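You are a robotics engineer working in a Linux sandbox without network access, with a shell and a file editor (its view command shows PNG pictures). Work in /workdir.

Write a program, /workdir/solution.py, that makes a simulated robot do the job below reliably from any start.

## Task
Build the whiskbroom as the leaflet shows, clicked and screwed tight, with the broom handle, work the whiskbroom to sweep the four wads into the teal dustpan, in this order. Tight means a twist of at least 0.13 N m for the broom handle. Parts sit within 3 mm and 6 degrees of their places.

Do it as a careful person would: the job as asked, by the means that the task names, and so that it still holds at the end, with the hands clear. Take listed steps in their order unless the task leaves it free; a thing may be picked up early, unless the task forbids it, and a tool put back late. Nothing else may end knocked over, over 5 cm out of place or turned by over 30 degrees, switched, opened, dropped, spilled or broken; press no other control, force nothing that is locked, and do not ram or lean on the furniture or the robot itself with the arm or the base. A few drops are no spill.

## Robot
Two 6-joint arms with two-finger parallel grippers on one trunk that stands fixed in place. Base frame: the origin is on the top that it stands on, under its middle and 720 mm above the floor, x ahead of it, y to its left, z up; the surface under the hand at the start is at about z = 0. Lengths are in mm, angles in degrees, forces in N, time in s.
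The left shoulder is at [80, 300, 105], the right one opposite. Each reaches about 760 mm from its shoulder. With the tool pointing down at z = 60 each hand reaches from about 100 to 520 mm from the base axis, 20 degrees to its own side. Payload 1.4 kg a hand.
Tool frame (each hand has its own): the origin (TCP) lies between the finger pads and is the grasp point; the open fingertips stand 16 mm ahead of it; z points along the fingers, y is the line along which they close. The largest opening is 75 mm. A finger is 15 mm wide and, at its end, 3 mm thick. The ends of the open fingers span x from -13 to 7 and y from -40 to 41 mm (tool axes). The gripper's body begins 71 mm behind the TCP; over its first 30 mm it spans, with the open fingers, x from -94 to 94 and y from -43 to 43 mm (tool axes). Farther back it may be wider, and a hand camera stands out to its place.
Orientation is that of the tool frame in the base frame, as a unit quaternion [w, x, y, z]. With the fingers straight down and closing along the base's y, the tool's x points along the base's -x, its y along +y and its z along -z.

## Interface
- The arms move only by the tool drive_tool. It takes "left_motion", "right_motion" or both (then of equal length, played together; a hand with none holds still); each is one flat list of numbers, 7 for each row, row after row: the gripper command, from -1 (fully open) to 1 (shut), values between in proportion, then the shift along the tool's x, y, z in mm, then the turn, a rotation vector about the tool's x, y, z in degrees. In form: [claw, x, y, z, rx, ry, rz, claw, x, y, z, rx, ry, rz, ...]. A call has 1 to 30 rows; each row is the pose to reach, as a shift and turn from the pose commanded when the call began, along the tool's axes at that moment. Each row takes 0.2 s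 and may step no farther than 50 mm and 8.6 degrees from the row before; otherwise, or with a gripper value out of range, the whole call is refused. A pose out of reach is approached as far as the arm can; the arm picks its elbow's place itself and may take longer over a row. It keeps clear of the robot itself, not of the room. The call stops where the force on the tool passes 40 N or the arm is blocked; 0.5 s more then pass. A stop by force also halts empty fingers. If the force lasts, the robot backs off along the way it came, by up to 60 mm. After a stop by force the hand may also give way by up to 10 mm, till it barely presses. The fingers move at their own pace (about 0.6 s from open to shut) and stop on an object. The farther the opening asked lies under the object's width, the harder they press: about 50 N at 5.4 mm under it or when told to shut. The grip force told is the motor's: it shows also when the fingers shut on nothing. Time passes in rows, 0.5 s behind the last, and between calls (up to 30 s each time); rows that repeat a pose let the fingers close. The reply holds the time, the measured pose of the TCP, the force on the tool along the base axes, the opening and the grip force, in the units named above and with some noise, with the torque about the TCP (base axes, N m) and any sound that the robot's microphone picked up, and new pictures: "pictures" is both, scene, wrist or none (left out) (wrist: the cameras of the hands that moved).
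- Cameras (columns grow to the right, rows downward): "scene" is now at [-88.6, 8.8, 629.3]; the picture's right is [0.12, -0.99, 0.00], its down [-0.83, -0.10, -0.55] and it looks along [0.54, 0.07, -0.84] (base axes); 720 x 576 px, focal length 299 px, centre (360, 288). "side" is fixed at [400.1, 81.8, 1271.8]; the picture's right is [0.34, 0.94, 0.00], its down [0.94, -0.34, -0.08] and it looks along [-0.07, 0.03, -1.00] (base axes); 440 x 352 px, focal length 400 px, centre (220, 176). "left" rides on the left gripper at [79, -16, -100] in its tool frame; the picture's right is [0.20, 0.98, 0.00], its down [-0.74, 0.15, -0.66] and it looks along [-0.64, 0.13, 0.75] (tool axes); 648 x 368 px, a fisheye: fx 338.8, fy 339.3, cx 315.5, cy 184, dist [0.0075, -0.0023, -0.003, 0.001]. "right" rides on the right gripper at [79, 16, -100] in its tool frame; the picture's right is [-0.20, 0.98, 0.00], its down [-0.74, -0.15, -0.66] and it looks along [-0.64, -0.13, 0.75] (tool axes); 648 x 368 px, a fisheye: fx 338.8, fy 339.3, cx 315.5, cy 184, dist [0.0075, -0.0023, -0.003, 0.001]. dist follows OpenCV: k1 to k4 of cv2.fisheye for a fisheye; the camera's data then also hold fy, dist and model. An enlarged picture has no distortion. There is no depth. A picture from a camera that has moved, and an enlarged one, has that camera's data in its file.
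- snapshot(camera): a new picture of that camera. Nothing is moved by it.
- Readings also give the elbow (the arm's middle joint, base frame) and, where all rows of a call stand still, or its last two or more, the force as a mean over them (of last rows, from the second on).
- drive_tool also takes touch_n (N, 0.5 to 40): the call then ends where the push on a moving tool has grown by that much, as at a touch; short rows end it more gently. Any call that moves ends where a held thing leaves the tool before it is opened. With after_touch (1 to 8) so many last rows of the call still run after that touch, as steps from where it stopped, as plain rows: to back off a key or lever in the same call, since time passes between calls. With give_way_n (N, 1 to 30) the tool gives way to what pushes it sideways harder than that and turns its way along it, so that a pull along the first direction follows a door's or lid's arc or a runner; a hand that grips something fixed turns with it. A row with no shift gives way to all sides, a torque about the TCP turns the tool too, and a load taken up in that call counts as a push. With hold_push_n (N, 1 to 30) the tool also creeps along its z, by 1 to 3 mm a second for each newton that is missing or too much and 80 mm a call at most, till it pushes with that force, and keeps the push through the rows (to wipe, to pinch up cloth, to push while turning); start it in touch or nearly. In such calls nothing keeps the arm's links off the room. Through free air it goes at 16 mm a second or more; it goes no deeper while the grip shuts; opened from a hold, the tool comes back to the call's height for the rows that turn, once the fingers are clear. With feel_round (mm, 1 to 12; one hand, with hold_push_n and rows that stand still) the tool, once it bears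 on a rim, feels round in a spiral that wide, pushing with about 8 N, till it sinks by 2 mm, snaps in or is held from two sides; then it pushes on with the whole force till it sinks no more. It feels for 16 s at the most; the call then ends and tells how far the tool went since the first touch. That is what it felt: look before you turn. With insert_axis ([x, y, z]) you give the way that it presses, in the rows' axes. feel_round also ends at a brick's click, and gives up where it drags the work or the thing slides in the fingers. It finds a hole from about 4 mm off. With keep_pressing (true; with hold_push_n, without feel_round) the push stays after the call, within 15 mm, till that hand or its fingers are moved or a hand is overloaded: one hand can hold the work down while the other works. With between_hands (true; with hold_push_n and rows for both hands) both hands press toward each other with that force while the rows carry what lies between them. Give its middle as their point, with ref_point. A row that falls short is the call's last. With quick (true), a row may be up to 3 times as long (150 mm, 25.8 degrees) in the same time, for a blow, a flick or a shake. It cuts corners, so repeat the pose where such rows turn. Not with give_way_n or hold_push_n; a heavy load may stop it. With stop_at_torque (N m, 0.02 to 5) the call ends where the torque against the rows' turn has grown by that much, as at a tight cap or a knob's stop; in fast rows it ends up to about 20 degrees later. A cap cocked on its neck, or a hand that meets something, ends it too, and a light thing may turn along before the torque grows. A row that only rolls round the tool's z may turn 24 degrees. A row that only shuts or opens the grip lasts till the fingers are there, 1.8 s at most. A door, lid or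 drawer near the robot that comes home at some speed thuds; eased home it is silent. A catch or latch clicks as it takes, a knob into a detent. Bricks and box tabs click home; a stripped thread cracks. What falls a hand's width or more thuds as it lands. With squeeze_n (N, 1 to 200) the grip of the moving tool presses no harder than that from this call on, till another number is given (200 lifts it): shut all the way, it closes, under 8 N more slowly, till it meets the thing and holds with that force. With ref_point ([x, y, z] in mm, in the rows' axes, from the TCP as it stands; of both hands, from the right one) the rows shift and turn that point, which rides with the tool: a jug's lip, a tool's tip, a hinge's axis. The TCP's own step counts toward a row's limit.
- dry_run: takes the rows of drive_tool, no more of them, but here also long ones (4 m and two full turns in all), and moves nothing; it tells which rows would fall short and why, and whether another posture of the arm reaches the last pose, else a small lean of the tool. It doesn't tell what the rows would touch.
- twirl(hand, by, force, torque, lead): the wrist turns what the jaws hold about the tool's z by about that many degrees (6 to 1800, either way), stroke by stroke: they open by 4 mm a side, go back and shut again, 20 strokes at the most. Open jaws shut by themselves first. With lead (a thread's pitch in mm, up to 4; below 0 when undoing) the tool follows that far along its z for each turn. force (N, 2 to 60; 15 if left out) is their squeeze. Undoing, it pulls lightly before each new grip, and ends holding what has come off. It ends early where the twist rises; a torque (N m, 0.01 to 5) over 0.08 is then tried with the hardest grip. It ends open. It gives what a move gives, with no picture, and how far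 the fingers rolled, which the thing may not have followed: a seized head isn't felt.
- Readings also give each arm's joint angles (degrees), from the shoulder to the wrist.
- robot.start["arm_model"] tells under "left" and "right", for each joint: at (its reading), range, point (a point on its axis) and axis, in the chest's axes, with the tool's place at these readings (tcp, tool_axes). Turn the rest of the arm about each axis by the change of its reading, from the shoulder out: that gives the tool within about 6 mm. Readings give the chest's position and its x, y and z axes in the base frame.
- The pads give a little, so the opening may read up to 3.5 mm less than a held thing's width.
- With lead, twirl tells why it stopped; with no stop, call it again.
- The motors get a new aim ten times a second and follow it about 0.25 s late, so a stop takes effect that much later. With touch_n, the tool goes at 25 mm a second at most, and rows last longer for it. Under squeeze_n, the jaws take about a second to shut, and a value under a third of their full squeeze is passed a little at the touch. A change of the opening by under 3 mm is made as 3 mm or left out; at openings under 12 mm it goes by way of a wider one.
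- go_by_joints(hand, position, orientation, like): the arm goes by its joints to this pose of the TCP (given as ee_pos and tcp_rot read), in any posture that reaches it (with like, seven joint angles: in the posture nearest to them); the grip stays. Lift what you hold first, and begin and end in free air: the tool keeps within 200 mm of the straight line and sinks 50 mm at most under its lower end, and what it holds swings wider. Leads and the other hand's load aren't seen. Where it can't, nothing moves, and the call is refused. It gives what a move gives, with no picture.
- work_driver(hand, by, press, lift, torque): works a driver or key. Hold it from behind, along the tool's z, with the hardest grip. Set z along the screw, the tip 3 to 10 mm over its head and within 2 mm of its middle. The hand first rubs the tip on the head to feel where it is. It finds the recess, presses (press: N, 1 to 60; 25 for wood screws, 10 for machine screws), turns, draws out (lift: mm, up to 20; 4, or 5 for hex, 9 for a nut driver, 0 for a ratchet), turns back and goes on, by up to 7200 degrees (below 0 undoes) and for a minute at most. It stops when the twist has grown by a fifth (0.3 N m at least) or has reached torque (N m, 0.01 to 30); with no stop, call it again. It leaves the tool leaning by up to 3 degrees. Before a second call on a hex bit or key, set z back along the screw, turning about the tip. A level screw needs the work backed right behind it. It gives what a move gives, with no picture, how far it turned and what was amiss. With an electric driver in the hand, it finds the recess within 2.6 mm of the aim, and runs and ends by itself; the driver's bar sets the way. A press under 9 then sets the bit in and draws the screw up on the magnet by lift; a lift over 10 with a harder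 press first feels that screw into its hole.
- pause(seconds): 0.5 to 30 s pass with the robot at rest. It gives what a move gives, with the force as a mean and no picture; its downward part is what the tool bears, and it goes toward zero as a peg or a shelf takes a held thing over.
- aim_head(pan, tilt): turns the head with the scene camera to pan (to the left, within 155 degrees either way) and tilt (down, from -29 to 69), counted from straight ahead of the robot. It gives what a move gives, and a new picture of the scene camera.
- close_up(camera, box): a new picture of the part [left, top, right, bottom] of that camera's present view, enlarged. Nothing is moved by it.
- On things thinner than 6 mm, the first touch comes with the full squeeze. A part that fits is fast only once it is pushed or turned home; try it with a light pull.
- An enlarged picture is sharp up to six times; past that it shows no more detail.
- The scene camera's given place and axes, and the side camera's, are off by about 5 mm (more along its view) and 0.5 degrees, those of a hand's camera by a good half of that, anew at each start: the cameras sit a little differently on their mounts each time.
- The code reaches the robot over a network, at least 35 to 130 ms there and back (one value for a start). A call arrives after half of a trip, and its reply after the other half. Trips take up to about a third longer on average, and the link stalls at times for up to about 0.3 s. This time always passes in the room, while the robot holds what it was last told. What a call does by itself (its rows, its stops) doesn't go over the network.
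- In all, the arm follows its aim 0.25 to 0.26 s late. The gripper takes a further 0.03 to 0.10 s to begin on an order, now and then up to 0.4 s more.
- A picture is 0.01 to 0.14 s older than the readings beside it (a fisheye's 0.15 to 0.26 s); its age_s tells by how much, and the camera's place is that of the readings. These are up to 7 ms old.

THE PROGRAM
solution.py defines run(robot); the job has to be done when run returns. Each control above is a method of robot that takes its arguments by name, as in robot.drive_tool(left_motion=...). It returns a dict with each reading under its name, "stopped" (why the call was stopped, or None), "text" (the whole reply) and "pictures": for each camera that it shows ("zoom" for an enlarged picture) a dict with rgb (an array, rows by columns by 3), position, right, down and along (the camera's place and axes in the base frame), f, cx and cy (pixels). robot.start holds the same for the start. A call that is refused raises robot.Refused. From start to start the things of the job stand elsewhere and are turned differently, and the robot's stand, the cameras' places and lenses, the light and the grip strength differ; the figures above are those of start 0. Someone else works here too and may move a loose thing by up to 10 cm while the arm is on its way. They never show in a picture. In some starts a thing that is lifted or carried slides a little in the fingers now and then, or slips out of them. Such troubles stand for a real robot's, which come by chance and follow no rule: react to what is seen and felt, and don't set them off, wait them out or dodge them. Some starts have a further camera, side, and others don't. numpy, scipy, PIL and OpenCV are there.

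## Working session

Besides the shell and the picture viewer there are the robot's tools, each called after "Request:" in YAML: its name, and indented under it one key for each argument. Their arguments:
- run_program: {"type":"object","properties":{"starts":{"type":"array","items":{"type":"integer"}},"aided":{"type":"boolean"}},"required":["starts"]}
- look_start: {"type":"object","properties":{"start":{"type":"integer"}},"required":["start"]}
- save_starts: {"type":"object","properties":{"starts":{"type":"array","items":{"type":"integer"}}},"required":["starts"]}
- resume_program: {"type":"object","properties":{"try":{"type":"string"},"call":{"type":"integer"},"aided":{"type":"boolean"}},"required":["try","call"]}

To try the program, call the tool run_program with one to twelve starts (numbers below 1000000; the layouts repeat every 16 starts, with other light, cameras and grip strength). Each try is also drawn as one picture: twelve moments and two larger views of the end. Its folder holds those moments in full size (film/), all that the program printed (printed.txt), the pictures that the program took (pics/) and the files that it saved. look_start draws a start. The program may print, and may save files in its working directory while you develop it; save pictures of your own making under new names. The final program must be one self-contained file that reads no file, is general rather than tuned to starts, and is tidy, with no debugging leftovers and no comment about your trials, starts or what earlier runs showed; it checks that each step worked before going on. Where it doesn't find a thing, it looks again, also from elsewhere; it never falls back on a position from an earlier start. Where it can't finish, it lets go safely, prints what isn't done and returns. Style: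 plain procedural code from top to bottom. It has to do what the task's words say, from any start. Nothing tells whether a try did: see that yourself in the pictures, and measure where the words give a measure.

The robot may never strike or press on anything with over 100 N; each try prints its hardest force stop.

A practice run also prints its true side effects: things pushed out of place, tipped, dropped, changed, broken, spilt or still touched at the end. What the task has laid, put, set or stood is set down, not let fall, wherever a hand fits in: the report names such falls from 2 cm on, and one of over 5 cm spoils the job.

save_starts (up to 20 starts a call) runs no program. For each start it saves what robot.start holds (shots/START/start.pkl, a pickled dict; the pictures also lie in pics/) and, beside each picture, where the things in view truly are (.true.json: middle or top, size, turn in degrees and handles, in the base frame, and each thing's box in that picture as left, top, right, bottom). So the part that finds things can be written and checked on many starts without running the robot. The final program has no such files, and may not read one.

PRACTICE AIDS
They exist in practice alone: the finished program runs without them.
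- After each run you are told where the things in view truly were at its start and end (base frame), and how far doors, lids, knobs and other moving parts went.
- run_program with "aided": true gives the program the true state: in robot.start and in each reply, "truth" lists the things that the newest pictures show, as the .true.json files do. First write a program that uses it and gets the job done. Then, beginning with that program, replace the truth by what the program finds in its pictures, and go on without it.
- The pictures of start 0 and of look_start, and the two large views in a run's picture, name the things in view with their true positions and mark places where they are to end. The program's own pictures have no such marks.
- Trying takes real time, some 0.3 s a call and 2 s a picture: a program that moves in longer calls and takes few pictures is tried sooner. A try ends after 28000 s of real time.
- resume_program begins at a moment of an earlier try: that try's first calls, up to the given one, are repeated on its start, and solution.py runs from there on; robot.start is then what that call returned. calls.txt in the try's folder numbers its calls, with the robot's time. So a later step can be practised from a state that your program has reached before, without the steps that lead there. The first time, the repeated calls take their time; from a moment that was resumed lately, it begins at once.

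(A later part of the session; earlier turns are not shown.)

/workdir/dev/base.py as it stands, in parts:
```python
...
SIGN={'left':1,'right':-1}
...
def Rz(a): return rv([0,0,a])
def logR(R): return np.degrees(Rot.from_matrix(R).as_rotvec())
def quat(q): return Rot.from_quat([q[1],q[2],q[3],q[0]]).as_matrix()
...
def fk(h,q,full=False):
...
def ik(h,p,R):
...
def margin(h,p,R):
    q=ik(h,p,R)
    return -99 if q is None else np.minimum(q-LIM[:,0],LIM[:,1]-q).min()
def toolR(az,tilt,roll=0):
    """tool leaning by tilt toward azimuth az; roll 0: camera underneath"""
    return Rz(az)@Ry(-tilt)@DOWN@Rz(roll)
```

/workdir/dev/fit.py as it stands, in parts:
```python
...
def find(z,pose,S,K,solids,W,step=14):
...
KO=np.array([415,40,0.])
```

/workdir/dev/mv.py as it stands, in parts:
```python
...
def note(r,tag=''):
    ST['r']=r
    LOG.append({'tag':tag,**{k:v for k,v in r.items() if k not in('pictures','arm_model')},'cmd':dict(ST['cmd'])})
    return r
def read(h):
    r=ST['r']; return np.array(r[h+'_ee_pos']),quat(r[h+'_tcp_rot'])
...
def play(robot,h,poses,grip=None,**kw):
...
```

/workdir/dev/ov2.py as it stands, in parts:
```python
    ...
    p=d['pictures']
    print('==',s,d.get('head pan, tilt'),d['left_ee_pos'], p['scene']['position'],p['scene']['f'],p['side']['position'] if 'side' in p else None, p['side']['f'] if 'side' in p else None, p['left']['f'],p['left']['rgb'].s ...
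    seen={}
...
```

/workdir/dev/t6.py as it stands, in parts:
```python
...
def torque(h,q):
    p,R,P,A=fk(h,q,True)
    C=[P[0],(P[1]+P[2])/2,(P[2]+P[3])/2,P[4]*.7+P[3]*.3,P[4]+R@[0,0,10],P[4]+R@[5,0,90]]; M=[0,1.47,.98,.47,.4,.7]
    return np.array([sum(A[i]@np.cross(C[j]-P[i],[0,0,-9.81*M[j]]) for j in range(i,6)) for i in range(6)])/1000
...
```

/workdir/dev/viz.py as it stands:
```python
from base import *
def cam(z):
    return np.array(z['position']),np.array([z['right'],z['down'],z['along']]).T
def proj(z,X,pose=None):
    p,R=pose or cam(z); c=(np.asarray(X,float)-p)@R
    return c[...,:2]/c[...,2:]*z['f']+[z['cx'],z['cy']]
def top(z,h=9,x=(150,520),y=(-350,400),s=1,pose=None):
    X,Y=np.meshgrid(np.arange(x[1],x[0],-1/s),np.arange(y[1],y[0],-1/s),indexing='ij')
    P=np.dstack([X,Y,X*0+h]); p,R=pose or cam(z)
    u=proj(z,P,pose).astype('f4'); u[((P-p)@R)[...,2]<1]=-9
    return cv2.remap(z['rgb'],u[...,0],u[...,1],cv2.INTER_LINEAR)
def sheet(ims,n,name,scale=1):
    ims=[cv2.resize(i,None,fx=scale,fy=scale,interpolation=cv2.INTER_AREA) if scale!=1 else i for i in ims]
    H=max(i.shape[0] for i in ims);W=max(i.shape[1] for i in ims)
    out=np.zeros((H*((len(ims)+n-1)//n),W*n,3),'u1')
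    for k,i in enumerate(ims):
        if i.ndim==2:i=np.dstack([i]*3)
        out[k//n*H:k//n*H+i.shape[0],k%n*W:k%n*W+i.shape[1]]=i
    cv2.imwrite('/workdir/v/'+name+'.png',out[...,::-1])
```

```bash
cd /workdir/dev; cat > t7.py <<'E'
from fit import *
np.set_printoptions(precision=2)
exec(open('t6.py').read().split('for run in')[0])
for run in('006_start23',):
  for h in SIGN:
    E=[d for d in D if d['run']==run and d['h']==h]
    rows=[]
    for d in E:
        r=d['r']; tp,tR=d['tool']; tp=tp+KO; q=ik(h,tp,tR); cp,cR=cam(d['z'])
        p,R,P,A=fk(h,q,True); J=np.vstack([np.cross(A,cp-P).T*np.pi/180,A.T])
        M=np.zeros((6,6)); M[:3,:3]=tR; M[3:,3:]=tR
        e=np.r_[d['pose'][0]+KO-cp,logR(d['pose'][1]@cR.T)]
        T=[]
        for i in range(6):
            qq=q.copy(); qq[i+1:]=[0,0,0,0,90,0][i+1:]; F=fk(h,qq)[1]
            T.append(np.hstack([np.vstack([np.cross(F.T,cp-P[i]).T*np.pi/180,F]),np.vstack([F,0*F])]))
        B=np.hstack([np.vstack([np.cross(np.eye(3),cp-P[0]).T*np.pi/180,np.eye(3)]),np.vstack([np.eye(3),np.zeros((3,3))])])
        rows.append(dict(e=e,J=J,M=M,t=torque(h,q),l=np.tanh((ik(h,*r['cmd'][h])-q)/.2),q=np.radians(q),T=np.hstack(T),B=B))
    Wt=np.array([1,1,1,4,4,4])
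    for name,F in (('lag',lambda r:[]),('base',lambda r:[r['B']]),('geom',lambda r:[r['B'],r['T']]),('scale',lambda r:[r['J']*r['q']]),('sin1',lambda r:[r['J']*np.sin(r['q']),r['J']*np.cos(r['q'])]),('sin2',lambda r:[r['J']*np.sin(2*r['q']),r['J']*np.cos(2*r['q'])]),('sin3',lambda r:[r['J']*np.sin(3*r['q']),r['J']*np.cos(3*r['q'])]),('bl',lambda r:[r['J']*np.tanh(r['t']/.03)])):
        A=np.vstack([np.hstack([r['J'],r['M'],(r['J']*r['t'])[:,1:5],r['J']*r['l']]+F(r))*Wt[:,None] for r in rows]); b=np.concatenate([r['e']*Wt for r in rows])
        pr=np.r_[[.2]*6,[.3]*3,[2]*3,[.2]*(A.shape[1]-12)]
        x=np.linalg.lstsq(np.vstack([A,np.diag(pr)]),np.r_[b,pr*0],rcond=None)[0]; res=(b-A@x).reshape(-1,6)/Wt
        print(h,name,'rms',res.std(0),'off',x[:6],'mnt',x[6:12],'g',x[12:16],'l',x[16:22]);print('      ',x[22:])
E
python3 t7.py
```

```text
left lag rms [0.78 0.78 0.7  0.2  0.15 0.14] off [ 1.21 -0.52 -1.21 -0.79  2.87  2.03] mnt [ 3.59  1.62 -3.95  0.09 -0.23 -0.12] g [ 0.07  0.35  0.24 -0.46] l [-0.03 -0.01 -0.03  0.02 -0.09 -0.16]
       []
left base rms [0.53 0.43 0.28 0.07 0.08 0.12] off [ 0.38  0.13 -0.11 -0.07  2.35  1.79] mnt [ 3.8   1.55 -3.4  -0.02 -0.14 -0.12] g [0.05 0.05 0.36 0.71] l [-0.01 -0.04 -0.04 -0.05 -0.09 -0.18]
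       [-0.18 -0.85 -0.38  0.66 -1.44 -2.8 ]
left geom rms [0.43 0.39 0.26 0.06 0.08 0.11] off [ 0.24 -0.22 -0.18  0.    0.88  0.64] mnt [ 1.23  0.55 -0.74  0.01 -0.07 -0.04] g [0.06 0.08 0.39 0.45] l [-0.01 -0.01 -0.02 -0.04 -0.09 -0.17]
       [-0.13 -0.62 -0.24  0.35 -1.08 -1.24  0.38  0.22 -0.24  0.74 -0.13 -1.24  0.08 -0.22  0.3  -0.01 -0.13  0.    0.04 -0.18 -0.54 -0.06 -0.13  0.09 -0.72  0.    0.42  0.06
 -0.13  1.52 -0.88  0.08 -0.64  0.06 -0.42 -1.67  0.   -0.08 -0.64  2.77  1.24 -1.67]
left scale rms [0.68 0.69 0.67 0.2  0.14 0.16] off [ 1.05 -2.28  0.05 -1.34  2.96  2.02] mnt [ 3.63  1.61 -3.65  0.08 -0.23 -0.12] g [ 0.39  0.08  0.43 -0.55] l [-0.04  0.01 -0.02 -0.   -0.07 -0.14]
       [ 0.24 -2.58  0.09  0.42 -0.06 -0.04]
left sin1 rms [0.67 0.66 0.6  0.19 0.1  0.15] off [ 0.72 -2.3   0.56 -0.69  1.05  2.04] mnt [ 3.55  1.63 -3.74  0.07 -0.29 -0.13] g [ 0.38  0.06  0.48 -2.84] l [-0.02  0.   -0.03  0.01 -0.06 -0.13]
       [ 0.42 -2.54 -0.19 -0.02  1.9  -0.06  0.36  0.08 -0.15 -0.55  1.84 -0.01]
left sin2 rms [0.69 0.67 0.62 0.19 0.1  0.14] off [ 1.04 -1.54 -0.06 -0.9   2.64  2.01] mnt [ 3.51  1.65 -3.66  0.07 -0.29 -0.13] g [ 0.26  0.16  0.53 -3.23] l [-0.01 -0.   -0.03  0.01 -0.06 -0.15]
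       [ 0.23 -0.81 -0.06 -0.24  1.16 -0.    0.01 -0.06  0.11 -0.19 -0.28 -0.04]
left sin3 rms [0.71 0.68 0.62 0.19 0.1  0.13] off [ 1.1  -0.45 -1.19 -0.87  2.84  2.03] mnt [ 3.49  1.65 -3.5   0.06 -0.26 -0.12] g [ 0.04  0.35  0.54 -2.07] l [-0.   -0.03 -0.04 -0.   -0.05 -0.15]
       [ 0.15  0.09  0.05 -0.22 -0.05 -0.   -0.11  0.05  0.02  0.13 -0.61 -0.02]
left bl rms [0.77 0.75 0.62 0.19 0.14 0.15] off [ 1.22 -0.25 -0.53 -0.82  2.88  2.03] mnt [ 3.6   1.62 -3.96  0.09 -0.22 -0.12] g [ 0.06  0.32  0.16 -1.16] l [-0.03 -0.01 -0.03  0.02 -0.06 -0.15]
       [-0.   -0.25 -0.53  0.08  0.23  0.06]
right lag rms [0.82 1.79 1.48 0.28 0.35 0.15] off [ 1.5  -1.86  3.85 -2.28  1.66  2.04] mnt [ 0.81  0.4  -3.07 -0.16 -0.13  0.06] g [ 0.13 -0.4   0.61 -0.7 ] l [-0.02  0.1   0.02 -0.04 -0.13 -0.2 ]
       []
right base rms [0.41 0.49 0.25 0.06 0.08 0.1 ] off [ 0.11  0.46 -0.41 -0.84  0.63  1.09] mnt [ 1.75  0.21 -0.52  0.11 -0.1   0.01] g [0.03 0.   0.25 0.71] l [-0.11 -0.03 -0.01 -0.06 -0.1  -0.25]
       [-0.05 -0.99  0.11 -5.66  0.66 -2.5 ]
right geom rms [0.38 0.47 0.23 0.07 0.08 0.09] off [ 0.04  0.05 -0.36 -0.49  0.19  0.36] mnt [ 0.56  0.1  -0.15  0.01 -0.02 -0.  ] g [0.03 0.05 0.21 0.78] l [-0.09 -0.03 -0.01 -0.05 -0.09 -0.25]
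       [ 0.02 -0.96  0.04 -5.51  0.96 -1.26  0.25  0.49  0.04 -0.3   0.22 -1.26 -0.14  0.05 -0.12  0.09  0.22  0.08 -0.07 -0.36 -0.53  0.21  0.22 -0.76 -0.1  -0.49 -0.02 -0.12
  0.22 -0.24  0.19  0.11  0.36 -0.12  0.43 -0.33  0.08 -0.08  0.36  1.27  0.23 -0.33]
right scale rms [1.1  1.39 1.08 0.25 0.36 0.22] off [ 1.01 -3.53  5.02 -0.53 -3.67  1.93] mnt [ 0.85  0.11 -1.45 -0.11 -0.1   0.06] g [ 0.43 -0.44  0.34  4.61] l [-0.03  0.14  0.1  -0.03 -0.17 -0.21]
       [ 0.69 -2.9  -0.76 -0.96  3.48 -0.17]
right sin1 rms [1.01 1.34 0.98 0.28 0.32 0.2 ] off [ 0.69 -6.02  3.01  2.66 -2.33  1.87] mnt [ 0.82  0.06 -1.46 -0.08 -0.25  0.06] g [ 0.77 -0.71  0.46 -0.29] l [-0.08  0.11  0.1  -0.05 -0.13 -0.26]
       [ 1.03 -5.76  2.32 -4.54  4.19 -0.27  0.28  0.74  0.32 -0.41  0.68  0.17]
right sin2 rms [1.04 1.43 0.95 0.27 0.32 0.19] off [ 1.31 -4.7   4.26  3.59  0.9   2.04] mnt [ 0.61 -0.05 -1.6  -0.07 -0.26  0.07] g [ 0.67 -0.61  0.6  -1.79] l [-0.08  0.11  0.09 -0.06 -0.13 -0.28]
       [ 0.3  -2.63  0.27 -2.98  0.89 -0.13 -0.24 -0.12 -0.62  4.8  -0.92  0.03]
right sin3 rms [1.12 1.47 0.97 0.27 0.31 0.18] off [ 1.41 -2.78  3.1   1.17  1.51  2.09] mnt [ 0.62 -0.13 -1.81 -0.08 -0.25  0.07] g [ 0.31 -0.33  0.62 -1.57] l [-0.07  0.12  0.08 -0.06 -0.14 -0.26]
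       [ 0.08 -0.77 -0.41  2.19 -0.31  0.08 -0.28 -0.16 -0.24  2.55 -0.56 -0.01]
right bl rms [0.86 1.81 1.37 0.3  0.31 0.16] off [ 1.52 -0.93  2.09 -1.76  1.76  2.07] mnt [ 0.82  0.42 -3.03 -0.21 -0.17  0.06] g [ 0.13 -0.46  0.78 -1.89] l [-0.02  0.1   0.03 -0.03 -0.08 -0.18]
       [ 0.   -0.93  2.09 -0.6   0.37  0.11]
```

```bash
cd /workdir
cd dev; cat > t8.py <<'E'
from fit import *
ims=[]
for run in('006_start7','006_start23'):
    LOG,pics=pickle.load(open(f'../runs/{run}/data.pkl','rb'))
    for h in SIGN:
        Z=[z for hh,_,z in pics if hh==h]
        m=np.median([z['rgb'] for z in Z],0); z=Z[0]; print(z['f'],z['cx'],z['cy'])
        r=LOG[[li for hh,li,_ in pics if hh==h][0]]; tR=quat(r[h+'_tcp_rot']); tp=np.array(r[h+'_ee_pos']); cp,cR=cam(z)
        np.set_printoptions(precision=4); 
        L=[(quat(LOG[li][h+'_tcp_rot']).T@(cam(z)[0]-LOG[li][h+'_ee_pos']),quat(LOG[li][h+'_tcp_rot']).T@cam(z)[1]) for hh,li,z in pics if hh==h]
        print(np.mean([l[0] for l in L],0),np.mean([l[1] for l in L],0).T.ravel())
        im=np.clip(m*1.7,0,255).astype('u1')[340:]; im=cv2.resize(im,None,fx=2,fy=2,interpolation=cv2.INTER_CUBIC)
        for X in [[7,s*37.5,zz] for s in(-1,1) for zz in(16,0,-20,-40,-60)]+[[-13,s*37.5,16] for s in(-1,1)]+[[0,0,0]]:
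            u=(proj(z,tp+tR@X)-[0,340])*2; cv2.circle(im,tuple(u.astype(int)),2,(0,255,0),-1)
        ims.append(im)
sheet([ims[0],ims[3]],1,'a')
E
python3 t8.py
```

```text
301.3 324.9 431.8
[  78.9866  -16.3117 -101.6606] [ 0.2026  0.9793  0.     -0.7388  0.1529 -0.6563 -0.6427  0.1329  0.7545]
301.3 324.9 431.8
[  78.7604   16.2665 -100.5528] [-0.2036  0.979  -0.0003 -0.7385 -0.1538 -0.6565 -0.6428 -0.1335  0.7543]
301.3 324.9 431.8
[  79.0162  -16.3809 -101.8843] [ 0.2028  0.9792 -0.     -0.7387  0.1529 -0.6565 -0.6428  0.1332  0.7543]
301.3 324.9 431.8
[  78.7483   16.1746 -100.5582] [-0.2027  0.9792  0.0001 -0.7384 -0.1528 -0.6568 -0.6432 -0.1332  0.7541]
```

View /workdir/v/a.png

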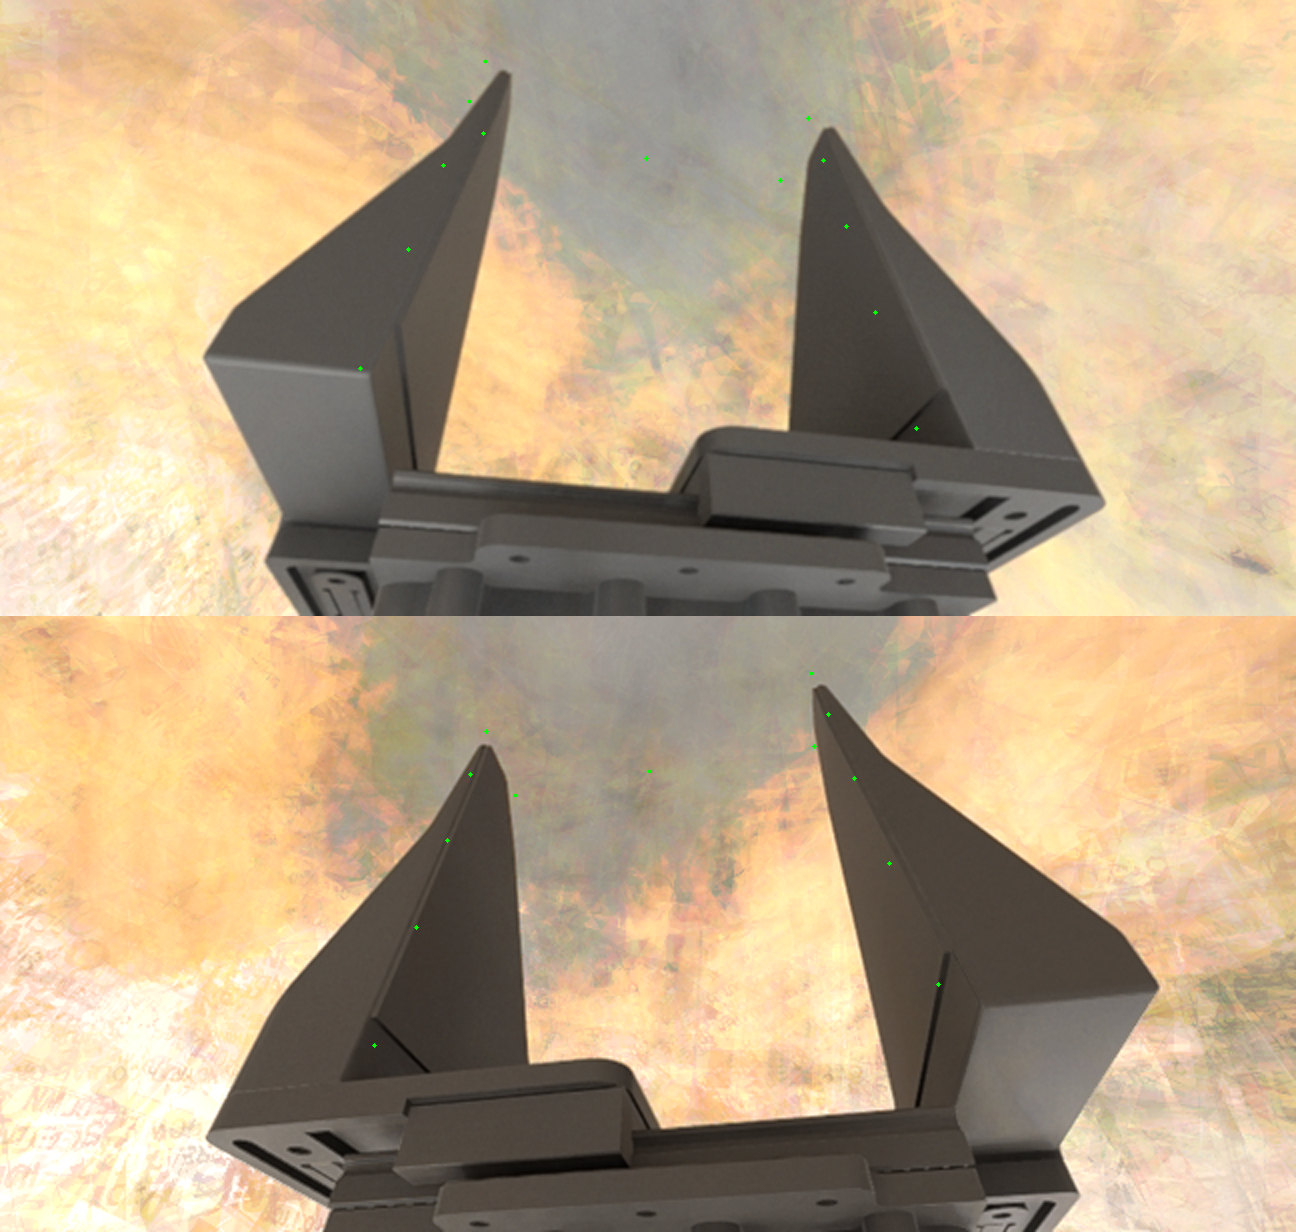

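```bash
cd /workdir/dev; cat > t9.py <<'E'
from base import *
BARS=[(395,41,-2),(392,36,1),(365,40,0),(432,39,-1),(448,29,7),(415,40,0),(465,40,0),(408,56,1),(448,-8,-3),(366,36,-4),(465,-10,0),(444,14,4)]
def m(h,b,p,az,t,roll):
    R=Rz(b[2]); return margin(h,R@p+[b[0],b[1],0],R@toolR(az,t,roll))
for name,az,roll in(('A below',-90,0),('A top',-90,180),('B',0,0)):
    print(name)
    for b in BARS:
        def rng(p,z):
            ok=[t for t in range(0,91,2) if min(m('left',b,np.array([*p,zz]),az,t,roll) for zz in z)>3]
            return f'{min(ok)}-{max(ok)}' if ok else '--'
        print(b,'slots',[rng((0,y),(110,205)) for y in(-64,-13,13,64)],'tufts',[rng(p,(108,150)) for p in((-150,155),(-150,275),(-40,155),(-40,275))])
print('right stack')
for b in BARS:
    out=[]
    for z in(140,195,270,300):
        best=min((t,az) for t in range(0,91,2) for az in range(-30,121,10) if m('right',b,np.array([0,0,z]),az,t,0)>3); out.append(best)
    ok=[t for t in range(0,91,2) if m('right',b,np.array([0,0,150]),90,t,0)>3]
    ok2=[t for t in range(0,91,2) if m('right',b,np.array([0,0,150]),90,t,180)>3]
    print(b,out,'shoulder along',min(ok),min(ok2+[99]))
E
python3 t9.py
```

```text
A below
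(395, 41, -2) slots ['34-90', '32-90', '30-90', '32-86'] tufts ['0-58', '0-8', '0-64', '0-16']
(392, 36, 1) slots ['32-90', '30-90', '28-90', '28-90'] tufts ['0-66', '0-6', '0-74', '0-24']
(365, 40, 0) slots ['28-90', '26-90', '24-90', '24-90'] tufts ['0-58', '--', '0-68', '0-20']
(432, 39, -1) slots ['40-90', '38-90', '38-90', '40-86'] tufts ['0-64', '0-16', '2-66', '0-12']
(448, 29, 7) slots ['42-90', '36-90', '34-90', '32-90'] tufts ['0-84', '0-34', '2-84', '0-40']
(415, 40, 0) slots ['36-90', '34-90', '34-90', '34-88'] tufts ['0-64', '0-12', '0-70', '0-18']
(465, 40, 0) slots ['48-90', '44-90', '44-90', '46-86'] tufts ['0-68', '0-20', '10-68', '--']
(408, 56, 1) slots ['34-90', '32-90', '30-90', '32-86'] tufts ['0-58', '0-8', '0-66', '0-16']
(448, -8, -3) slots ['50-90', '46-90', '44-90', '44-90'] tufts ['0-78', '0-28', '12-78', '--']
(366, 36, -4) slots ['30-90', '28-90', '28-90', '28-84'] tufts ['0-52', '--', '0-62', '0-16']
(465, -10, 0) slots ['54-90', '48-90', '46-90', '44-90'] tufts ['0-84', '0-38', '14-84', '--']
(444, 14, 4) slots ['44-90', '38-90', '36-90', '34-90'] tufts ['0-84', '0-34', '4-84', '0-38']
A top
(395, 41, -2) slots ['--', '32-48', '20-66', '22-84'] tufts ['0-66', '0-12', '0-70', '0-18']
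(392, 36, 1) slots ['--', '--', '36-44', '20-76'] tufts ['0-76', '0-8', '0-78', '0-28']
(365, 40, 0) slots ['--', '--', '34-50', '18-80'] tufts ['4-66', '--', '0-76', '0-24']
(432, 39, -1) slots ['--', '26-50', '26-64', '28-82'] tufts ['0-72', '0-20', '0-72', '0-14']
(448, 29, 7) slots ['--', '--', '--', '22-56'] tufts ['10-84', '0-38', '0-84', '0-50']
(415, 40, 0) slots ['--', '--', '22-60', '24-80'] tufts ['0-74', '0-18', '0-74', '0-22']
(465, 40, 0) slots ['--', '30-52', '30-64', '34-82'] tufts ['0-76', '0-24', '2-72', '--']
(408, 56, 1) slots ['--', '38-40', '20-64', '22-84'] tufts ['0-68', '0-12', '0-72', '0-20']
(448, -8, -3) slots ['--', '--', '30-50', '32-74'] tufts ['0-82', '0-34', '4-82', '4-12']
(366, 36, -4) slots ['--', '36-44', '18-66', '20-84'] tufts ['0-58', '0-6', '0-70', '0-18']
(465, -10, 0) slots ['--', '--', '--', '30-66'] tufts ['0-86', '0-46', '4-84', '2-36']
(444, 14, 4) slots ['--', '--', '--', '24-60'] tufts ['6-86', '0-40', '0-84', '0-46']
B
(395, 41, -2) slots ['32-90', '26-90', '22-90', '18-90'] tufts ['0-80', '0-70', '0-86', '0-80']
(392, 36, 1) slots ['34-90', '26-90', '24-90', '18-90'] tufts ['0-86', '0-64', '0-86', '0-78']
(365, 40, 0) slots ['30-90', '24-90', '20-90', '16-90'] tufts ['0-82', '0-78', '0-82', '0-78']
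(432, 39, -1) slots ['36-90', '28-90', '26-90', '22-90'] tufts ['0-80', '0-76', '4-90', '2-86']
(448, 29, 7) slots ['46-90', '34-90', '32-90', '24-90'] tufts ['0-86', '0-76', '4-90', '0-82']
(415, 40, 0) slots ['34-90', '28-90', '24-90', '20-90'] tufts ['0-80', '0-72', '2-90', '0-82']
(465, 40, 0) slots ['40-90', '34-90', '30-90', '26-90'] tufts ['0-82', '0-76', '6-90', '6-90']
(408, 56, 1) slots ['32-90', '26-90', '22-90', '18-90'] tufts ['0-82', '0-70', '0-86', '0-80']
(448, -8, -3) slots ['46-90', '36-90', '34-90', '28-90'] tufts ['0-84', '0-76', '8-90', '4-90']
(366, 36, -4) slots ['28-90', '22-90', '20-90', '16-90'] tufts ['0-84', '0-68', '0-82', '0-78']
(465, -10, 0) slots ['50-90', '40-90', '36-90', '30-90'] tufts ['0-88', '0-76', '8-90', '6-90']
(444, 14, 4) slots ['46-90', '36-90', '32-90', '26-90'] tufts ['0-86', '0-78', '4-90', '2-84']
right stack
(395, 41, -2) [(18, 30), (26, 30), (38, 40), (44, 40)] shoulder along 24 99
(392, 36, 1) [(16, 40), (26, 20), (38, 30), (44, 30)] shoulder along 22 99
(365, 40, 0) [(14, 30), (22, 40), (36, 30), (42, 30)] shoulder along 18 99
(432, 39, -1) [(22, 30), (30, 30), (42, 40), (48, 30)] shoulder along 30 99
(448, 29, 7) [(24, 10), (32, 20), (44, 20), (50, 20)] shoulder along 38 22
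(415, 40, 0) [(20, 30), (28, 30), (40, 40), (46, 40)] shoulder along 28 99
(465, 40, 0) [(28, 20), (36, 20), (48, 20), (52, 30)] shoulder along 38 99
(408, 56, 1) [(22, 20), (30, 30), (42, 30), (48, 30)] shoulder along 28 99
(448, -8, -3) [(20, 10), (28, 20), (40, 30), (46, 30)] shoulder along 28 99
(366, 36, -4) [(14, 30), (22, 40), (36, 40), (40, 50)] shoulder along 18 99
(465, -10, 0) [(22, 10), (30, 20), (42, 20), (48, 20)] shoulder along 32 99
(444, 14, 4) [(22, 10), (28, 40), (42, 20), (48, 20)] shoulder along 32 99
```

```bash
mkdir -p /workdir/src; cd /workdir/src; cat > 10_math.py <<'E'
"""Build the whiskbroom in its jig and sweep the wads into the dustpan.

Lengths are in mm and angles in degrees. A pose is a 4 x 4 matrix. All places are
kept in the kit's frame: its origin is on the table under the middle of the jig,
x points away from the robot, y along the bristle bar to the left, and z up.
Each arm learns where it truly is in that frame from its own camera's pictures.
"""
import math

import cv2
import numpy as np
from scipy.optimize import least_squares, minimize
from scipy.spatial import ConvexHull


class Trouble(Exception):
    """A step could not be done; the message says which."""


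# ---------------------------------------------------------------- poses

UP = np.array([0.0, 0.0, 1.0])


def unit(v):
    v = np.asarray(v, float)
    return v / np.maximum(np.linalg.norm(v, axis=-1, keepdims=True), 1e-12)


def length(v):
    return float(np.linalg.norm(v))


def wrap(angle, period=360.0):
    return (angle + period / 2) % period - period / 2


def heading(v):
    return math.degrees(math.atan2(v[1], v[0]))


def angle_between(a, b):
    return math.degrees(math.acos(np.clip(unit(a) @ unit(b), -1, 1)))


def shift(x, y=None, z=None):
    pose = np.eye(4)
    pose[:3, 3] = x if y is None else (x, y, z)
    return pose


def turn(vector):
    pose = np.eye(4)
    pose[:3, :3] = cv2.Rodrigues(np.radians(np.asarray(vector, float)))[0]
    return pose


def turn_x(angle):
    return turn([angle, 0, 0])


def turn_y(angle):
    return turn([0, angle, 0])


def turn_z(angle):
    return turn([0, 0, angle])


def turn_vector(pose):
    """The rotation vector of a pose."""
    r = pose[:3, :3]
    v = np.array([r[2, 1] - r[1, 2], r[0, 2] - r[2, 0], r[1, 0] - r[0, 1]]) / 2
    sine, cosine = length(v), (np.trace(r) - 1) / 2
    if cosine < -0.99:
        return np.degrees(cv2.Rodrigues(np.ascontiguousarray(r))[0].ravel())
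    return unit(v) * math.degrees(math.atan2(sine, cosine))


def inverse(pose):
    back = np.eye(4)
    back[:3, :3] = pose[:3, :3].T
    back[:3, 3] = -pose[:3, :3].T @ pose[:3, 3]
    return back


def carry(pose, points):
    return np.asarray(points, float) @ pose[:3, :3].T + pose[:3, 3]


def nudged(pose, change):
    """The pose shifted and turned about its own origin, along the outer axes."""
    new = pose.copy()
    new[:3, :3] = turn(change[3:6])[:3, :3] @ pose[:3, :3]
    new[:3, 3] += change[:3]
    return new


def change_between(a, b):
    """The change that nudges pose a to pose b."""
    return np.r_[b[:3, 3] - a[:3, 3], turn_vector(b[:3, :3] @ a[:3, :3].T)]


def frame(origin, z, x):
    """The pose with this origin and z axis whose x axis is nearest to x."""
    pose = shift(origin)
    pose[:3, 2] = unit(z)
    pose[:3, 1] = unit(np.cross(z, x))
    pose[:3, 0] = np.cross(pose[:3, 1], pose[:3, 2])
    return pose


def leaning(point, toward, lean):
    """A tool pose with level jaws that leans from straight down toward a heading.

    With a lean above zero the camera is on the lower side.
    """
    return shift(point) @ turn_z(toward) @ turn_y(180 - lean)


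E
cat > 20_arm.py <<'E'
# ---------------------------------------------------------------- arm model

SIDE = {"left": 1, "right": -1}
OTHER = {"left": "right", "right": "left"}
JOINT_RANGE = np.array([[-148, 173], [-88, 118], [2, 175], [-88, 88], [2, 178], [-118, 118.0]])
WRIST_TO_TOOL = np.array([44, 0, 166.2])
LINK_MASS = (0, 1.47, 0.98, 0.47, 0.4, 0.7)
FRICTION_LAG = np.array([0.2, 0.3, 0.35, 0.55, 0.55, 0.65])

# An arm's calibration: base pose, joint offsets, camera mount, sag per N m, play.
BASE, OFFSET, MOUNT, SAG, PLAY = (slice(6 * i, 6 * i + 6) for i in range(5))
CALIBRATION_GUESS = np.r_[[0] * 18, 0, 0.04, 0.04, 0.3, 0.6, 0, -0.04, -0.02, -0.02, -0.05, -0.1, -0.2]
CALIBRATION_DOUBT = np.r_[200, 200, 5, 1, 1, 20, 0.01, [2.5] * 5, 3, 3, 3, 0.25, 0.25, 0.25,
                          0.001, 0.04, 0.05, 0.15, 0.3, 0.001, [0.04] * 6]

arms = {}
world = {}


def links(hand, joints):
    """The poses of the six links and of the tool by the drawing, in the base frame."""
    s = SIDE[hand]
    steps = (shift(60, 300 * s, 104.9) @ turn_z(-s * joints[0]),
             shift(20, 0, 0) @ turn_y(joints[1]),
             shift(0, 0, 264) @ turn_y(joints[2]),
             shift(-60, 0, 245) @ turn_y(joints[3]),
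             shift(0, 0, 74) @ turn_x(-s * (joints[4] - 90)),
             turn_z(-s * joints[5]),
             shift(WRIST_TO_TOOL))
    poses = [steps[0]]
    for step in steps[1:]:
        poses.append(poses[-1] @ step)
    return poses


def drawn_joints(hand, pose):
    """The joint angles for a tool pose in the base frame, or None if it is too far."""
    s = SIDE[hand]
    wrist = carry(pose, -WRIST_TO_TOOL) - [60, 300 * s, 104.9]
    swing = heading(wrist)
    m = turn_z(-swing)[:3, :3] @ pose[:3, :3]
    pitch = math.atan2(m[0, 2], m[2, 2]) % (2 * math.pi)
    out = math.hypot(wrist[0], wrist[1]) - 20 - 74 * math.sin(pitch)
    high = wrist[2] - 74 * math.cos(pitch)
    forearm = math.hypot(60, 245)
    cosine = (out ** 2 + high ** 2 - 264 ** 2 - forearm ** 2) / (2 * 264 * forearm)
    if abs(cosine) > 1:
        return None
    bend = math.acos(cosine)
    shoulder = math.atan2(out, high) - math.atan2(forearm * math.sin(bend), 264 + forearm * cosine)
    elbow = bend + math.atan2(60, 245)
    sideways = math.asin(np.clip(m[1, 2], -1, 1))
    return np.degrees([-s * math.radians(swing), shoulder, elbow, pitch - shoulder - elbow,
                       math.pi / 2 + s * sideways, -s * math.atan2(m[1, 0], m[1, 1])])


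def joint_axes(hand, poses):
    s = SIDE[hand]
    return np.array([-s * poses[0][:3, 2], poses[1][:3, 1], poses[2][:3, 1], poses[3][:3, 1],
                     -s * poses[4][:3, 0], -s * poses[5][:3, 2]])


def weight_torques(hand, joints):
    """The torque of the arm's own weight on each joint, in N m."""
    poses = links(hand, joints)
    at = np.array([pose[:3, 3] for pose in poses[:6]])
    centres = np.array([at[0], (at[1] + at[2]) / 2, (at[2] + at[3]) / 2, 0.3 * at[3] + 0.7 * at[4],
                        carry(poses[5], [0, 0, 10]), carry(poses[5], [5, 0, 90])])
    levers = np.array([LINK_MASS[i:] @ (centres[i:] - at[i]) for i in range(6)])
    return (joint_axes(hand, poses) * np.cross(levers, -9.81 * UP)).sum(1) / 1000


def base_pose(calibration):
    return nudged(np.eye(4), calibration[BASE])


def true_links(hand, joints):
    """Where the links and the tool truly are when the joints read like this."""
    c = arms[hand]["calibration"]
    base = base_pose(c)
    return [base @ pose for pose in links(hand, joints + c[OFFSET] + c[SAG] * weight_torques(hand, joints))]


def tool_at(hand, joints):
    return true_links(hand, joints)[-1]


def joints_for(hand, pose, spare=1.5):
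    """The joint readings that truly bring the tool to a pose, or None if it is out of reach."""
    c = arms[hand]["calibration"]
    joints = drawn_joints(hand, inverse(base_pose(c)) @ pose)
    if joints is None:
        return None
    joints = joints - c[OFFSET]
    if joint_room(joints) < spare - 1:
        return None
    joints = joints - c[SAG] * weight_torques(hand, joints)
    return joints if joint_room(joints) >= spare else None


def joint_room(joints):
    """How far the nearest joint is from its end stop; a stretched elbow counts as one."""
    return min((joints - JOINT_RANGE[:, 0]).min(), (JOINT_RANGE[:, 1] - joints).min(), joints[2] - 24)


def read_pose(hand):
    """The tool's pose in the base frame as the motors tell it."""
    reading = world["reading"]
    w, *v = unit(reading[hand + "_tcp_rot"])
    return shift(reading[hand + "_ee_pos"]) @ turn(unit(v) * 2 * math.degrees(math.atan2(length(v), w)))


def read_joints(hand):
    return drawn_joints(hand, read_pose(hand))


def arm_state(hand):
    """The joint readings, the weight on each joint and the side from which each is pulled."""
    joints = read_joints(hand)
    return joints, weight_torques(hand, joints), np.tanh((arms[hand]["aim"] - joints) / 0.2)


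def tool_in_state(hand, state, c):
    joints, torques, pull = state
    return base_pose(c) @ links(hand, joints + c[OFFSET] + c[SAG] * torques + c[PLAY] * pull)[-1]


def camera_mount(hand, c):
    return nudged(arms[hand]["mount"], c[MOUNT])


def tool_now(hand):
    return tool_in_state(hand, arm_state(hand), arms[hand]["calibration"])


def opening(hand):
    return world["reading"][hand + "_width"]


def recalibrate(hand):
    """Fit the arm's calibration to all camera poses that were measured on the kit."""
    arm = arms[hand]

    def misfit(c):
        mount = camera_mount(hand, c)
        rows = [(c - CALIBRATION_GUESS) / CALIBRATION_DOUBT]
        for state, camera, weight in arm["fixes"]:
            row = weight @ change_between(camera, tool_in_state(hand, state, c) @ mount)
            rows.append(row / (1 + row @ row / 20) ** 0.25)
        if "mount seen" in arm:
            rows.append(arm["mount seen"][1] @ change_between(arm["mount seen"][0], mount))
        return np.concatenate(rows)

    arm["calibration"] = least_squares(misfit, arm["calibration"], x_scale=np.minimum(CALIBRATION_DOUBT, 3),
                                       max_nfev=8).x


E
cat > 30_shapes.py <<'E'
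# ---------------------------------------------------------------- shapes
# A solid is a convex body: its corners, its planes and its edges with the two faces at each.


def solid(corners):
    corners = np.asarray(corners, float)
    hull = ConvexHull(corners)
    edges, faces = [], []
    for i, triangle in enumerate(hull.simplices):
        for k, j in enumerate(hull.neighbors[i]):
            if j > i and hull.equations[i, :3] @ hull.equations[j, :3] < 0.9999:
                edges.append(corners[np.delete(triangle, k)])
                faces.append(hull.equations[[i, j], :3])
    return {"corners": corners[hull.vertices], "planes": np.unique(hull.equations.round(5), axis=0),
            "edges": np.array(edges), "faces": np.array(faces)}


def block(xs, ys, zs):
    return solid([(x, y, z) for x in xs for y in ys for z in zs])


def box(half_x, half_y, z0, z1, x=0.0, y=0.0):
    return block((x - half_x, x + half_x), (y - half_y, y + half_y), (z0, z1))


def circle(radius, z, sides=24):
    a = np.arange(sides) * 2 * np.pi / sides
    return np.c_[radius * np.cos(a), radius * np.sin(a), np.full(sides, z)]


def drum(*rings, sides=24):
    """A round solid through rings given as (radius, z)."""
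    return solid(np.vstack([circle(radius, z, sides) for radius, z in rings]))


def outline(points):
    """The edges of a closed polygon."""
    points = np.asarray(points, float)
    return np.stack([points, np.roll(points, -1, 0)], 1)


def rectangle(half_x, half_y, z, x=0.0, y=0.0):
    return outline([(x + a * half_x, y + b * half_y, z) for a, b in ((-1, -1), (1, -1), (1, 1), (-1, 1))])


def placed_planes(shape, pose):
    """The planes of each solid of a shape that stands at a pose."""
    out = []
    for body in shape:
        normals = body["planes"][:, :3] @ pose[:3, :3].T
        out.append(np.c_[normals, body["planes"][:, 3] - normals @ pose[:3, 3]])
    return out


def ray_span(planes, origin, rays):
    """How far along each ray it enters and leaves a solid."""
    slope = rays @ planes[:, :3].T
    slope[np.abs(slope) < 1e-9] = 1e-9
    t = -(planes[:, :3] @ origin + planes[:, 3]) / slope
    return np.where(slope < 0, t, -1e9).max(1), np.where(slope > 0, t, 1e9).min(1)


def hidden(solids, eye, points, depth=0.7):
    """Which points lie behind one of the solids as seen from the eye."""
    far = np.linalg.norm(points - eye, axis=1)
    rays = (points - eye) / far[:, None]
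    out = np.zeros(len(points), bool)
    for planes in solids:
        enter, leave = ray_span(planes, eye, rays)
        out |= np.minimum(leave, far) - np.maximum(enter, 0) > depth
    return out


def finger_corners(width, side, pad=0.0):
    shape = [(7, 0, 16), (7, 3, 16), (-9, 0, 16), (-9, 3, 16), (7, 0, -72), (7, 30, -72), (7, 30, -50),
             (-92, 0, -72), (-92, 24, -72), (-92, 0, -52)]
    return np.array([(x + math.copysign(pad, x), side * (width / 2 + y + (pad if y else -pad)), z + pad)
                     for x, y, z in shape])


def gripper_shape(width, pad=2.0):
    return [block((-96, 9), (-52, 52), (-200, -60))] + [solid(finger_corners(width, s, pad)) for s in (-1, 1)]


# The kit.
MAT_TOP = 9.3
BAR_TOP = 101.0
HOLDER_TOP = 46.0
SLOTS = [25.5 * (i - 2.5) for i in range(6)]
HOLDERS = [(x, y) for x in (-150, -40) for y in (155, 215, 275)]
MAT = box(119.8, 299.6, 0, MAT_TOP, x=-90.1)
POSTS = [box(24, 9, MAT_TOP, 97, y=y) for y in (-89, 89)]
HOLDER_BLOCKS = [box(12, 16.8, MAT_TOP, HOLDER_TOP, x, y) for x, y in HOLDERS]
BAR = [box(15, 88, 89, BAR_TOP)]
BAR_LINES = np.vstack([rectangle(15, 88, BAR_TOP)] + [rectangle(5.9, 10.85, BAR_TOP, y=y) for y in SLOTS])
GRID_LINES = np.array([[(-30.4 + 50 * i, -295, MAT_TOP), (-30.4 + 50 * i, 295, MAT_TOP)] for i in range(-3, 2)]
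                      + [[(-205, 29.6 + 50 * i, MAT_TOP), (25, 29.6 + 50 * i, MAT_TOP)] for i in range(-6, 6)])
MAT_LINES = rectangle(119.8, 299.6, MAT_TOP, x=-90.1)


E
cat > 40_see.py <<'E'
# ---------------------------------------------------------------- pictures


def call(control, **arguments):
    """Use one of the robot's controls and keep its readings."""
    reply = getattr(world["robot"], control)(**arguments)
    if "left_ee_pos" in reply:
        world["reading"] = reply
    return reply


def take_picture(hand, target=None, radius=0.0):
    """An enlarged picture by a hand's camera of a ball round the target, or a wide one."""
    arm = arms[hand]
    state = arm_state(hand)
    tool = tool_in_state(hand, state, arm["calibration"])
    camera = tool @ camera_mount(hand, arm["calibration"])
    window = [60, 0, 570, 200]
    if target is not None:
        lens = world["robot"].start["pictures"][hand]
        seen = carry(inverse(camera), target)
        off_axis = math.atan2(length(seen[:2]), seen[2])
        u, v = unit(seen[:2]) * off_axis * lens["f"] + (lens["cx"], lens["cy"])
        height, width = lens["rgb"].shape[:2]
        half = np.clip(math.atan2(radius, length(seen)) * lens["f"] + max(0, 8 - v), 40, 300)
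        u, v = np.clip(u, half, width - half), np.clip(v, 8, height - 8)
        tall = min(half, v, height - v)
        window = [int(round(x)) for x in (u - half, v - tall, u + half, v + tall)]
    shot = call("close_up", camera=hand, box=window)["pictures"]["zoom"]
    view = {"hand": hand, "state": state, "camera": camera, "opening": opening(hand), "rgb": shot["rgb"],
            "f": shot["f"], "centre": np.array([shot["cx"], shot["cy"]]),
            "size": np.array(shot["rgb"].shape[1::-1])}
    view["log"] = np.log(cv2.GaussianBlur(shot["rgb"].astype(np.float32), (0, 0), 0.8) + 20)
    return view


def project(view, points, camera=None):
    seen = carry(inverse(view["camera"] if camera is None else camera), points)
    return seen[..., :2] / np.maximum(seen[..., 2:], 1e-3) * view["f"] + view["centre"]


def rays_through(view, pixels):
    return unit(np.c_[(pixels - view["centre"]) / view["f"], np.ones(len(pixels))] @ view["camera"][:3, :3].T)


def in_picture(view, pixels, border=0):
    return ((pixels > border) & (pixels < view["size"] - border)).all(-1)


def sample(image, pixels):
    """The image's values at pixels given in an array of any shape."""
    flat = pixels.reshape(-1, 2) - 0.5
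    grid = np.resize(flat, (len(flat) // 1000 + 1, 1000, 2)).astype(np.float32)
    values = cv2.remap(image, grid[..., 0], grid[..., 1], cv2.INTER_LINEAR, borderMode=cv2.BORDER_REPLICATE)
    return values.reshape((-1,) + image.shape[2:])[:len(flat)].reshape(pixels.shape[:-1] + image.shape[2:])


def own_gripper(view):
    """The solids of the gripper that carries the view's camera."""
    mount = camera_mount(view["hand"], arms[view["hand"]]["calibration"])
    return placed_planes(gripper_shape(view["opening"]), view["camera"] @ inverse(mount))


def find_edges(view, lines, screens, reach, thin=False, spacing=14):
    """Look up to reach pixels to both sides of lines in space for an edge or a thin bright line.

    Gives for each find the point on its line, the pixel found and the direction of the
    search, and the number of places that were tried.
    """
    eye = view["camera"][:3, 3]
    spans = lines[:, 1] - lines[:, 0]
    in_pixels = (np.linalg.norm(np.cross(spans, unit(lines.mean(1) - eye)), axis=1) * view["f"]
                 / np.linalg.norm(lines.mean(1) - eye, axis=1))
    counts = np.clip(in_pixels / spacing, 1, 80).astype(int)
    which = np.repeat(np.arange(len(lines)), counts)
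    part = np.concatenate([(np.arange(n) + 0.5) / n for n in counts])
    points = lines[which, 0] + spans[which] * part[:, None]
    pixels = project(view, points)
    keep = in_picture(view, pixels, 8) & (in_pixels[which] > 2)
    keep[keep] = ~hidden(screens, eye, points[keep])
    which, points, pixels = which[keep], points[keep], pixels[keep]
    if not len(points):
        return points, pixels, pixels, 0
    along = unit(project(view, points + 0.5 * unit(spans[which])) - pixels)
    across = along[:, ::-1] * (1, -1)
    wide = 1 + int(thin and view["f"] > 600) + int(thin and view["f"] > 1200)
    steps = np.arange(-reach - 3 * wide, reach + 3.01 * wide, 0.5)
    strip = along * np.minimum(spacing / 2, 0.35 * in_pixels[which])[:, None]
    profile = sample(view["log"], pixels[:, None, None] + across[:, None, None] * steps[:, None, None]
                     + strip[:, None, None] * np.linspace(-1, 1, 9)[:, None]).mean(2)
    middle = np.arange(6 * wide, len(steps) - 6 * wide)
    if thin:
        grey = profile.mean(2)
        strength = grey[:, middle] - np.maximum(grey[:, middle - 5 * wide], grey[:, middle + 5 * wide])
    else:
        strength = np.linalg.norm(profile[:, middle + 2] - profile[:, middle - 2], axis=2)
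    steps = steps[middle]
    best = np.clip((strength * (1 - 0.4 * (steps / reach) ** 2)).argmax(1), 1, len(steps) - 2)
    before, peak, after = (strength[np.arange(len(best)), best + i] for i in (-1, 0, 1))
    found = steps[best] + 0.5 * np.clip(0.5 * (before - after) / np.minimum(before - 2 * peak + after, -1e-9), -1, 1)
    good = (peak >= before) & (peak >= after) & ((0.012 < peak) & (peak < 0.15) if thin else peak > 0.06)
    return points[good], (pixels + across * found[:, None])[good], across[good], len(points)


def robust_fit(misfit, size, scale, prior):
    """Gauss-Newton from zero with Cauchy weights: the solution, its misfit and its information."""
    x = np.zeros(size)
    for _ in range(4):
        error, held = misfit(x), prior(x)
        slopes = np.array([(misfit(x + d) - error) / 0.01 for d in np.eye(size) * 0.01]).T
        stiff = np.array([(prior(x + d) - held) / 0.01 for d in np.eye(size) * 0.01]).T
        weighted = slopes.T / (1 + (error / scale) ** 2)
        information = weighted @ slopes
        x = x - np.linalg.solve(information + stiff.T @ stiff, weighted @ error + stiff.T @ held)
    return x, misfit(x), information


# ---------------------------------------------------------------- finding the kit

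def warmth(view):
    """How much redder than blue each pixel is, counted from the grey of the gripper."""
    smooth = cv2.GaussianBlur(view["rgb"].astype(np.float32), (0, 0), 1.5) + 4
    warm = np.log(smooth[..., 0] / smooth[..., 2])
    pixels = np.mgrid[4:view["size"][0]:8, 4:view["size"][1]:8].T.astype(float)
    eye = view["camera"][:3, 3]
    covered = hidden(own_gripper(view), eye, eye + 400 * rays_through(view, pixels.reshape(-1, 2)))
    free = cv2.resize((~covered).reshape(pixels.shape[:2]).astype(np.float32), tuple(view["size"]))
    return warm - np.median(warm[free < 0.1]), free


def rough_fix(view, searches):
    """Bring the view's camera near its true pose by the colours of the kit and the table.

    Each search is a list of values for each of the six ways in which the camera can be off.
    """
    bodies = ([(MAT, 0.0), (box(190, 400, -10, 0, x=-110), 0.65), (BAR[0], 1.1)]
              + [(body, 0.7) for body in POSTS + HOLDER_BLOCKS]
              + [(box(6, 10, HOLDER_TOP, 84, x, y), 0.9) for x, y in HOLDERS]
              + [(box(9, 12, 84, 106, x, y), 0.0) for x, y in HOLDERS])
    warm, free = warmth(view)
    for search in searches:
        eye = view["camera"][:3, 3]
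        rays = rays_through(view, np.mgrid[-60:view["size"][0] + 60:13, -60:view["size"][1] + 60:13].T.reshape(-1, 2))
        depth, expected = np.full(len(rays), 1e9), np.zeros(len(rays))
        for body, colour in bodies:
            enter, leave = ray_span(body["planes"], eye, rays)
            nearer = (enter < leave) & (enter > 0) & (enter < depth)
            depth[nearer], expected[nearer] = enter[nearer], colour
        points, expected = (eye + rays * depth[:, None])[depth < 800], expected[depth < 800]
        cameras = [nudged(view["camera"], change) for change in np.array(np.meshgrid(*search)).reshape(6, -1).T]
        costs = []
        for camera in cameras:
            pixels = project(view, points, camera)
            weight = sample(free, pixels) * in_picture(view, pixels)
            costs.append((weight @ np.minimum(np.abs(sample(warm, pixels) - expected), 0.4) + 6) / (weight.sum() + 20))
        view["camera"] = cameras[int(np.argmin(costs))]


def fine_fix(view, reaches, doubt):
    """Fit the view's camera pose to the lines of the mat and the bar.

    doubt is how far the pose may be off beforehand. Gives the share of the expected
    lines that were found, and the information that the picture holds about the pose.
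    """
    expected = view["camera"]
    stiffness = 1 / np.repeat(doubt, 3)
    edges = MAT_LINES if world["bar covered"] else np.vstack([MAT_LINES, BAR_LINES])
    for reach in reaches:
        screens = all_solids() + own_gripper(view)
        finds = [find_edges(view, GRID_LINES, screens, reach, thin=True), find_edges(view, edges, screens, reach)]
        points, pixels, across = (np.vstack([find[i] for find in finds]) for i in range(3))
        if len(points) < 20:
            view["camera"] = expected
            return 0.0, None
        camera = view["camera"]
        change, error, information = robust_fit(
            lambda x: ((project(view, points, nudged(camera, x)) - pixels) * across).sum(1), 6, reach / 4,
            lambda x: stiffness * change_between(expected, nudged(camera, x)))
        view["camera"] = nudged(camera, change)
    return (np.abs(error) < reach / 3).sum() / (finds[0][3] + finds[1][3]), information


def keep_fix(view, information):
    """Add a measured camera pose to those by which its arm is calibrated."""
    spread = np.linalg.inv(information + 1e-4 * np.eye(6)) + np.diag([0.3] * 3 + [0.07] * 3) ** 2
    arms[view["hand"]]["fixes"].append((view["state"], view["camera"], np.linalg.cholesky(np.linalg.inv(spread)).T))
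    recalibrate(view["hand"])


E
```

```text
(no output)
```

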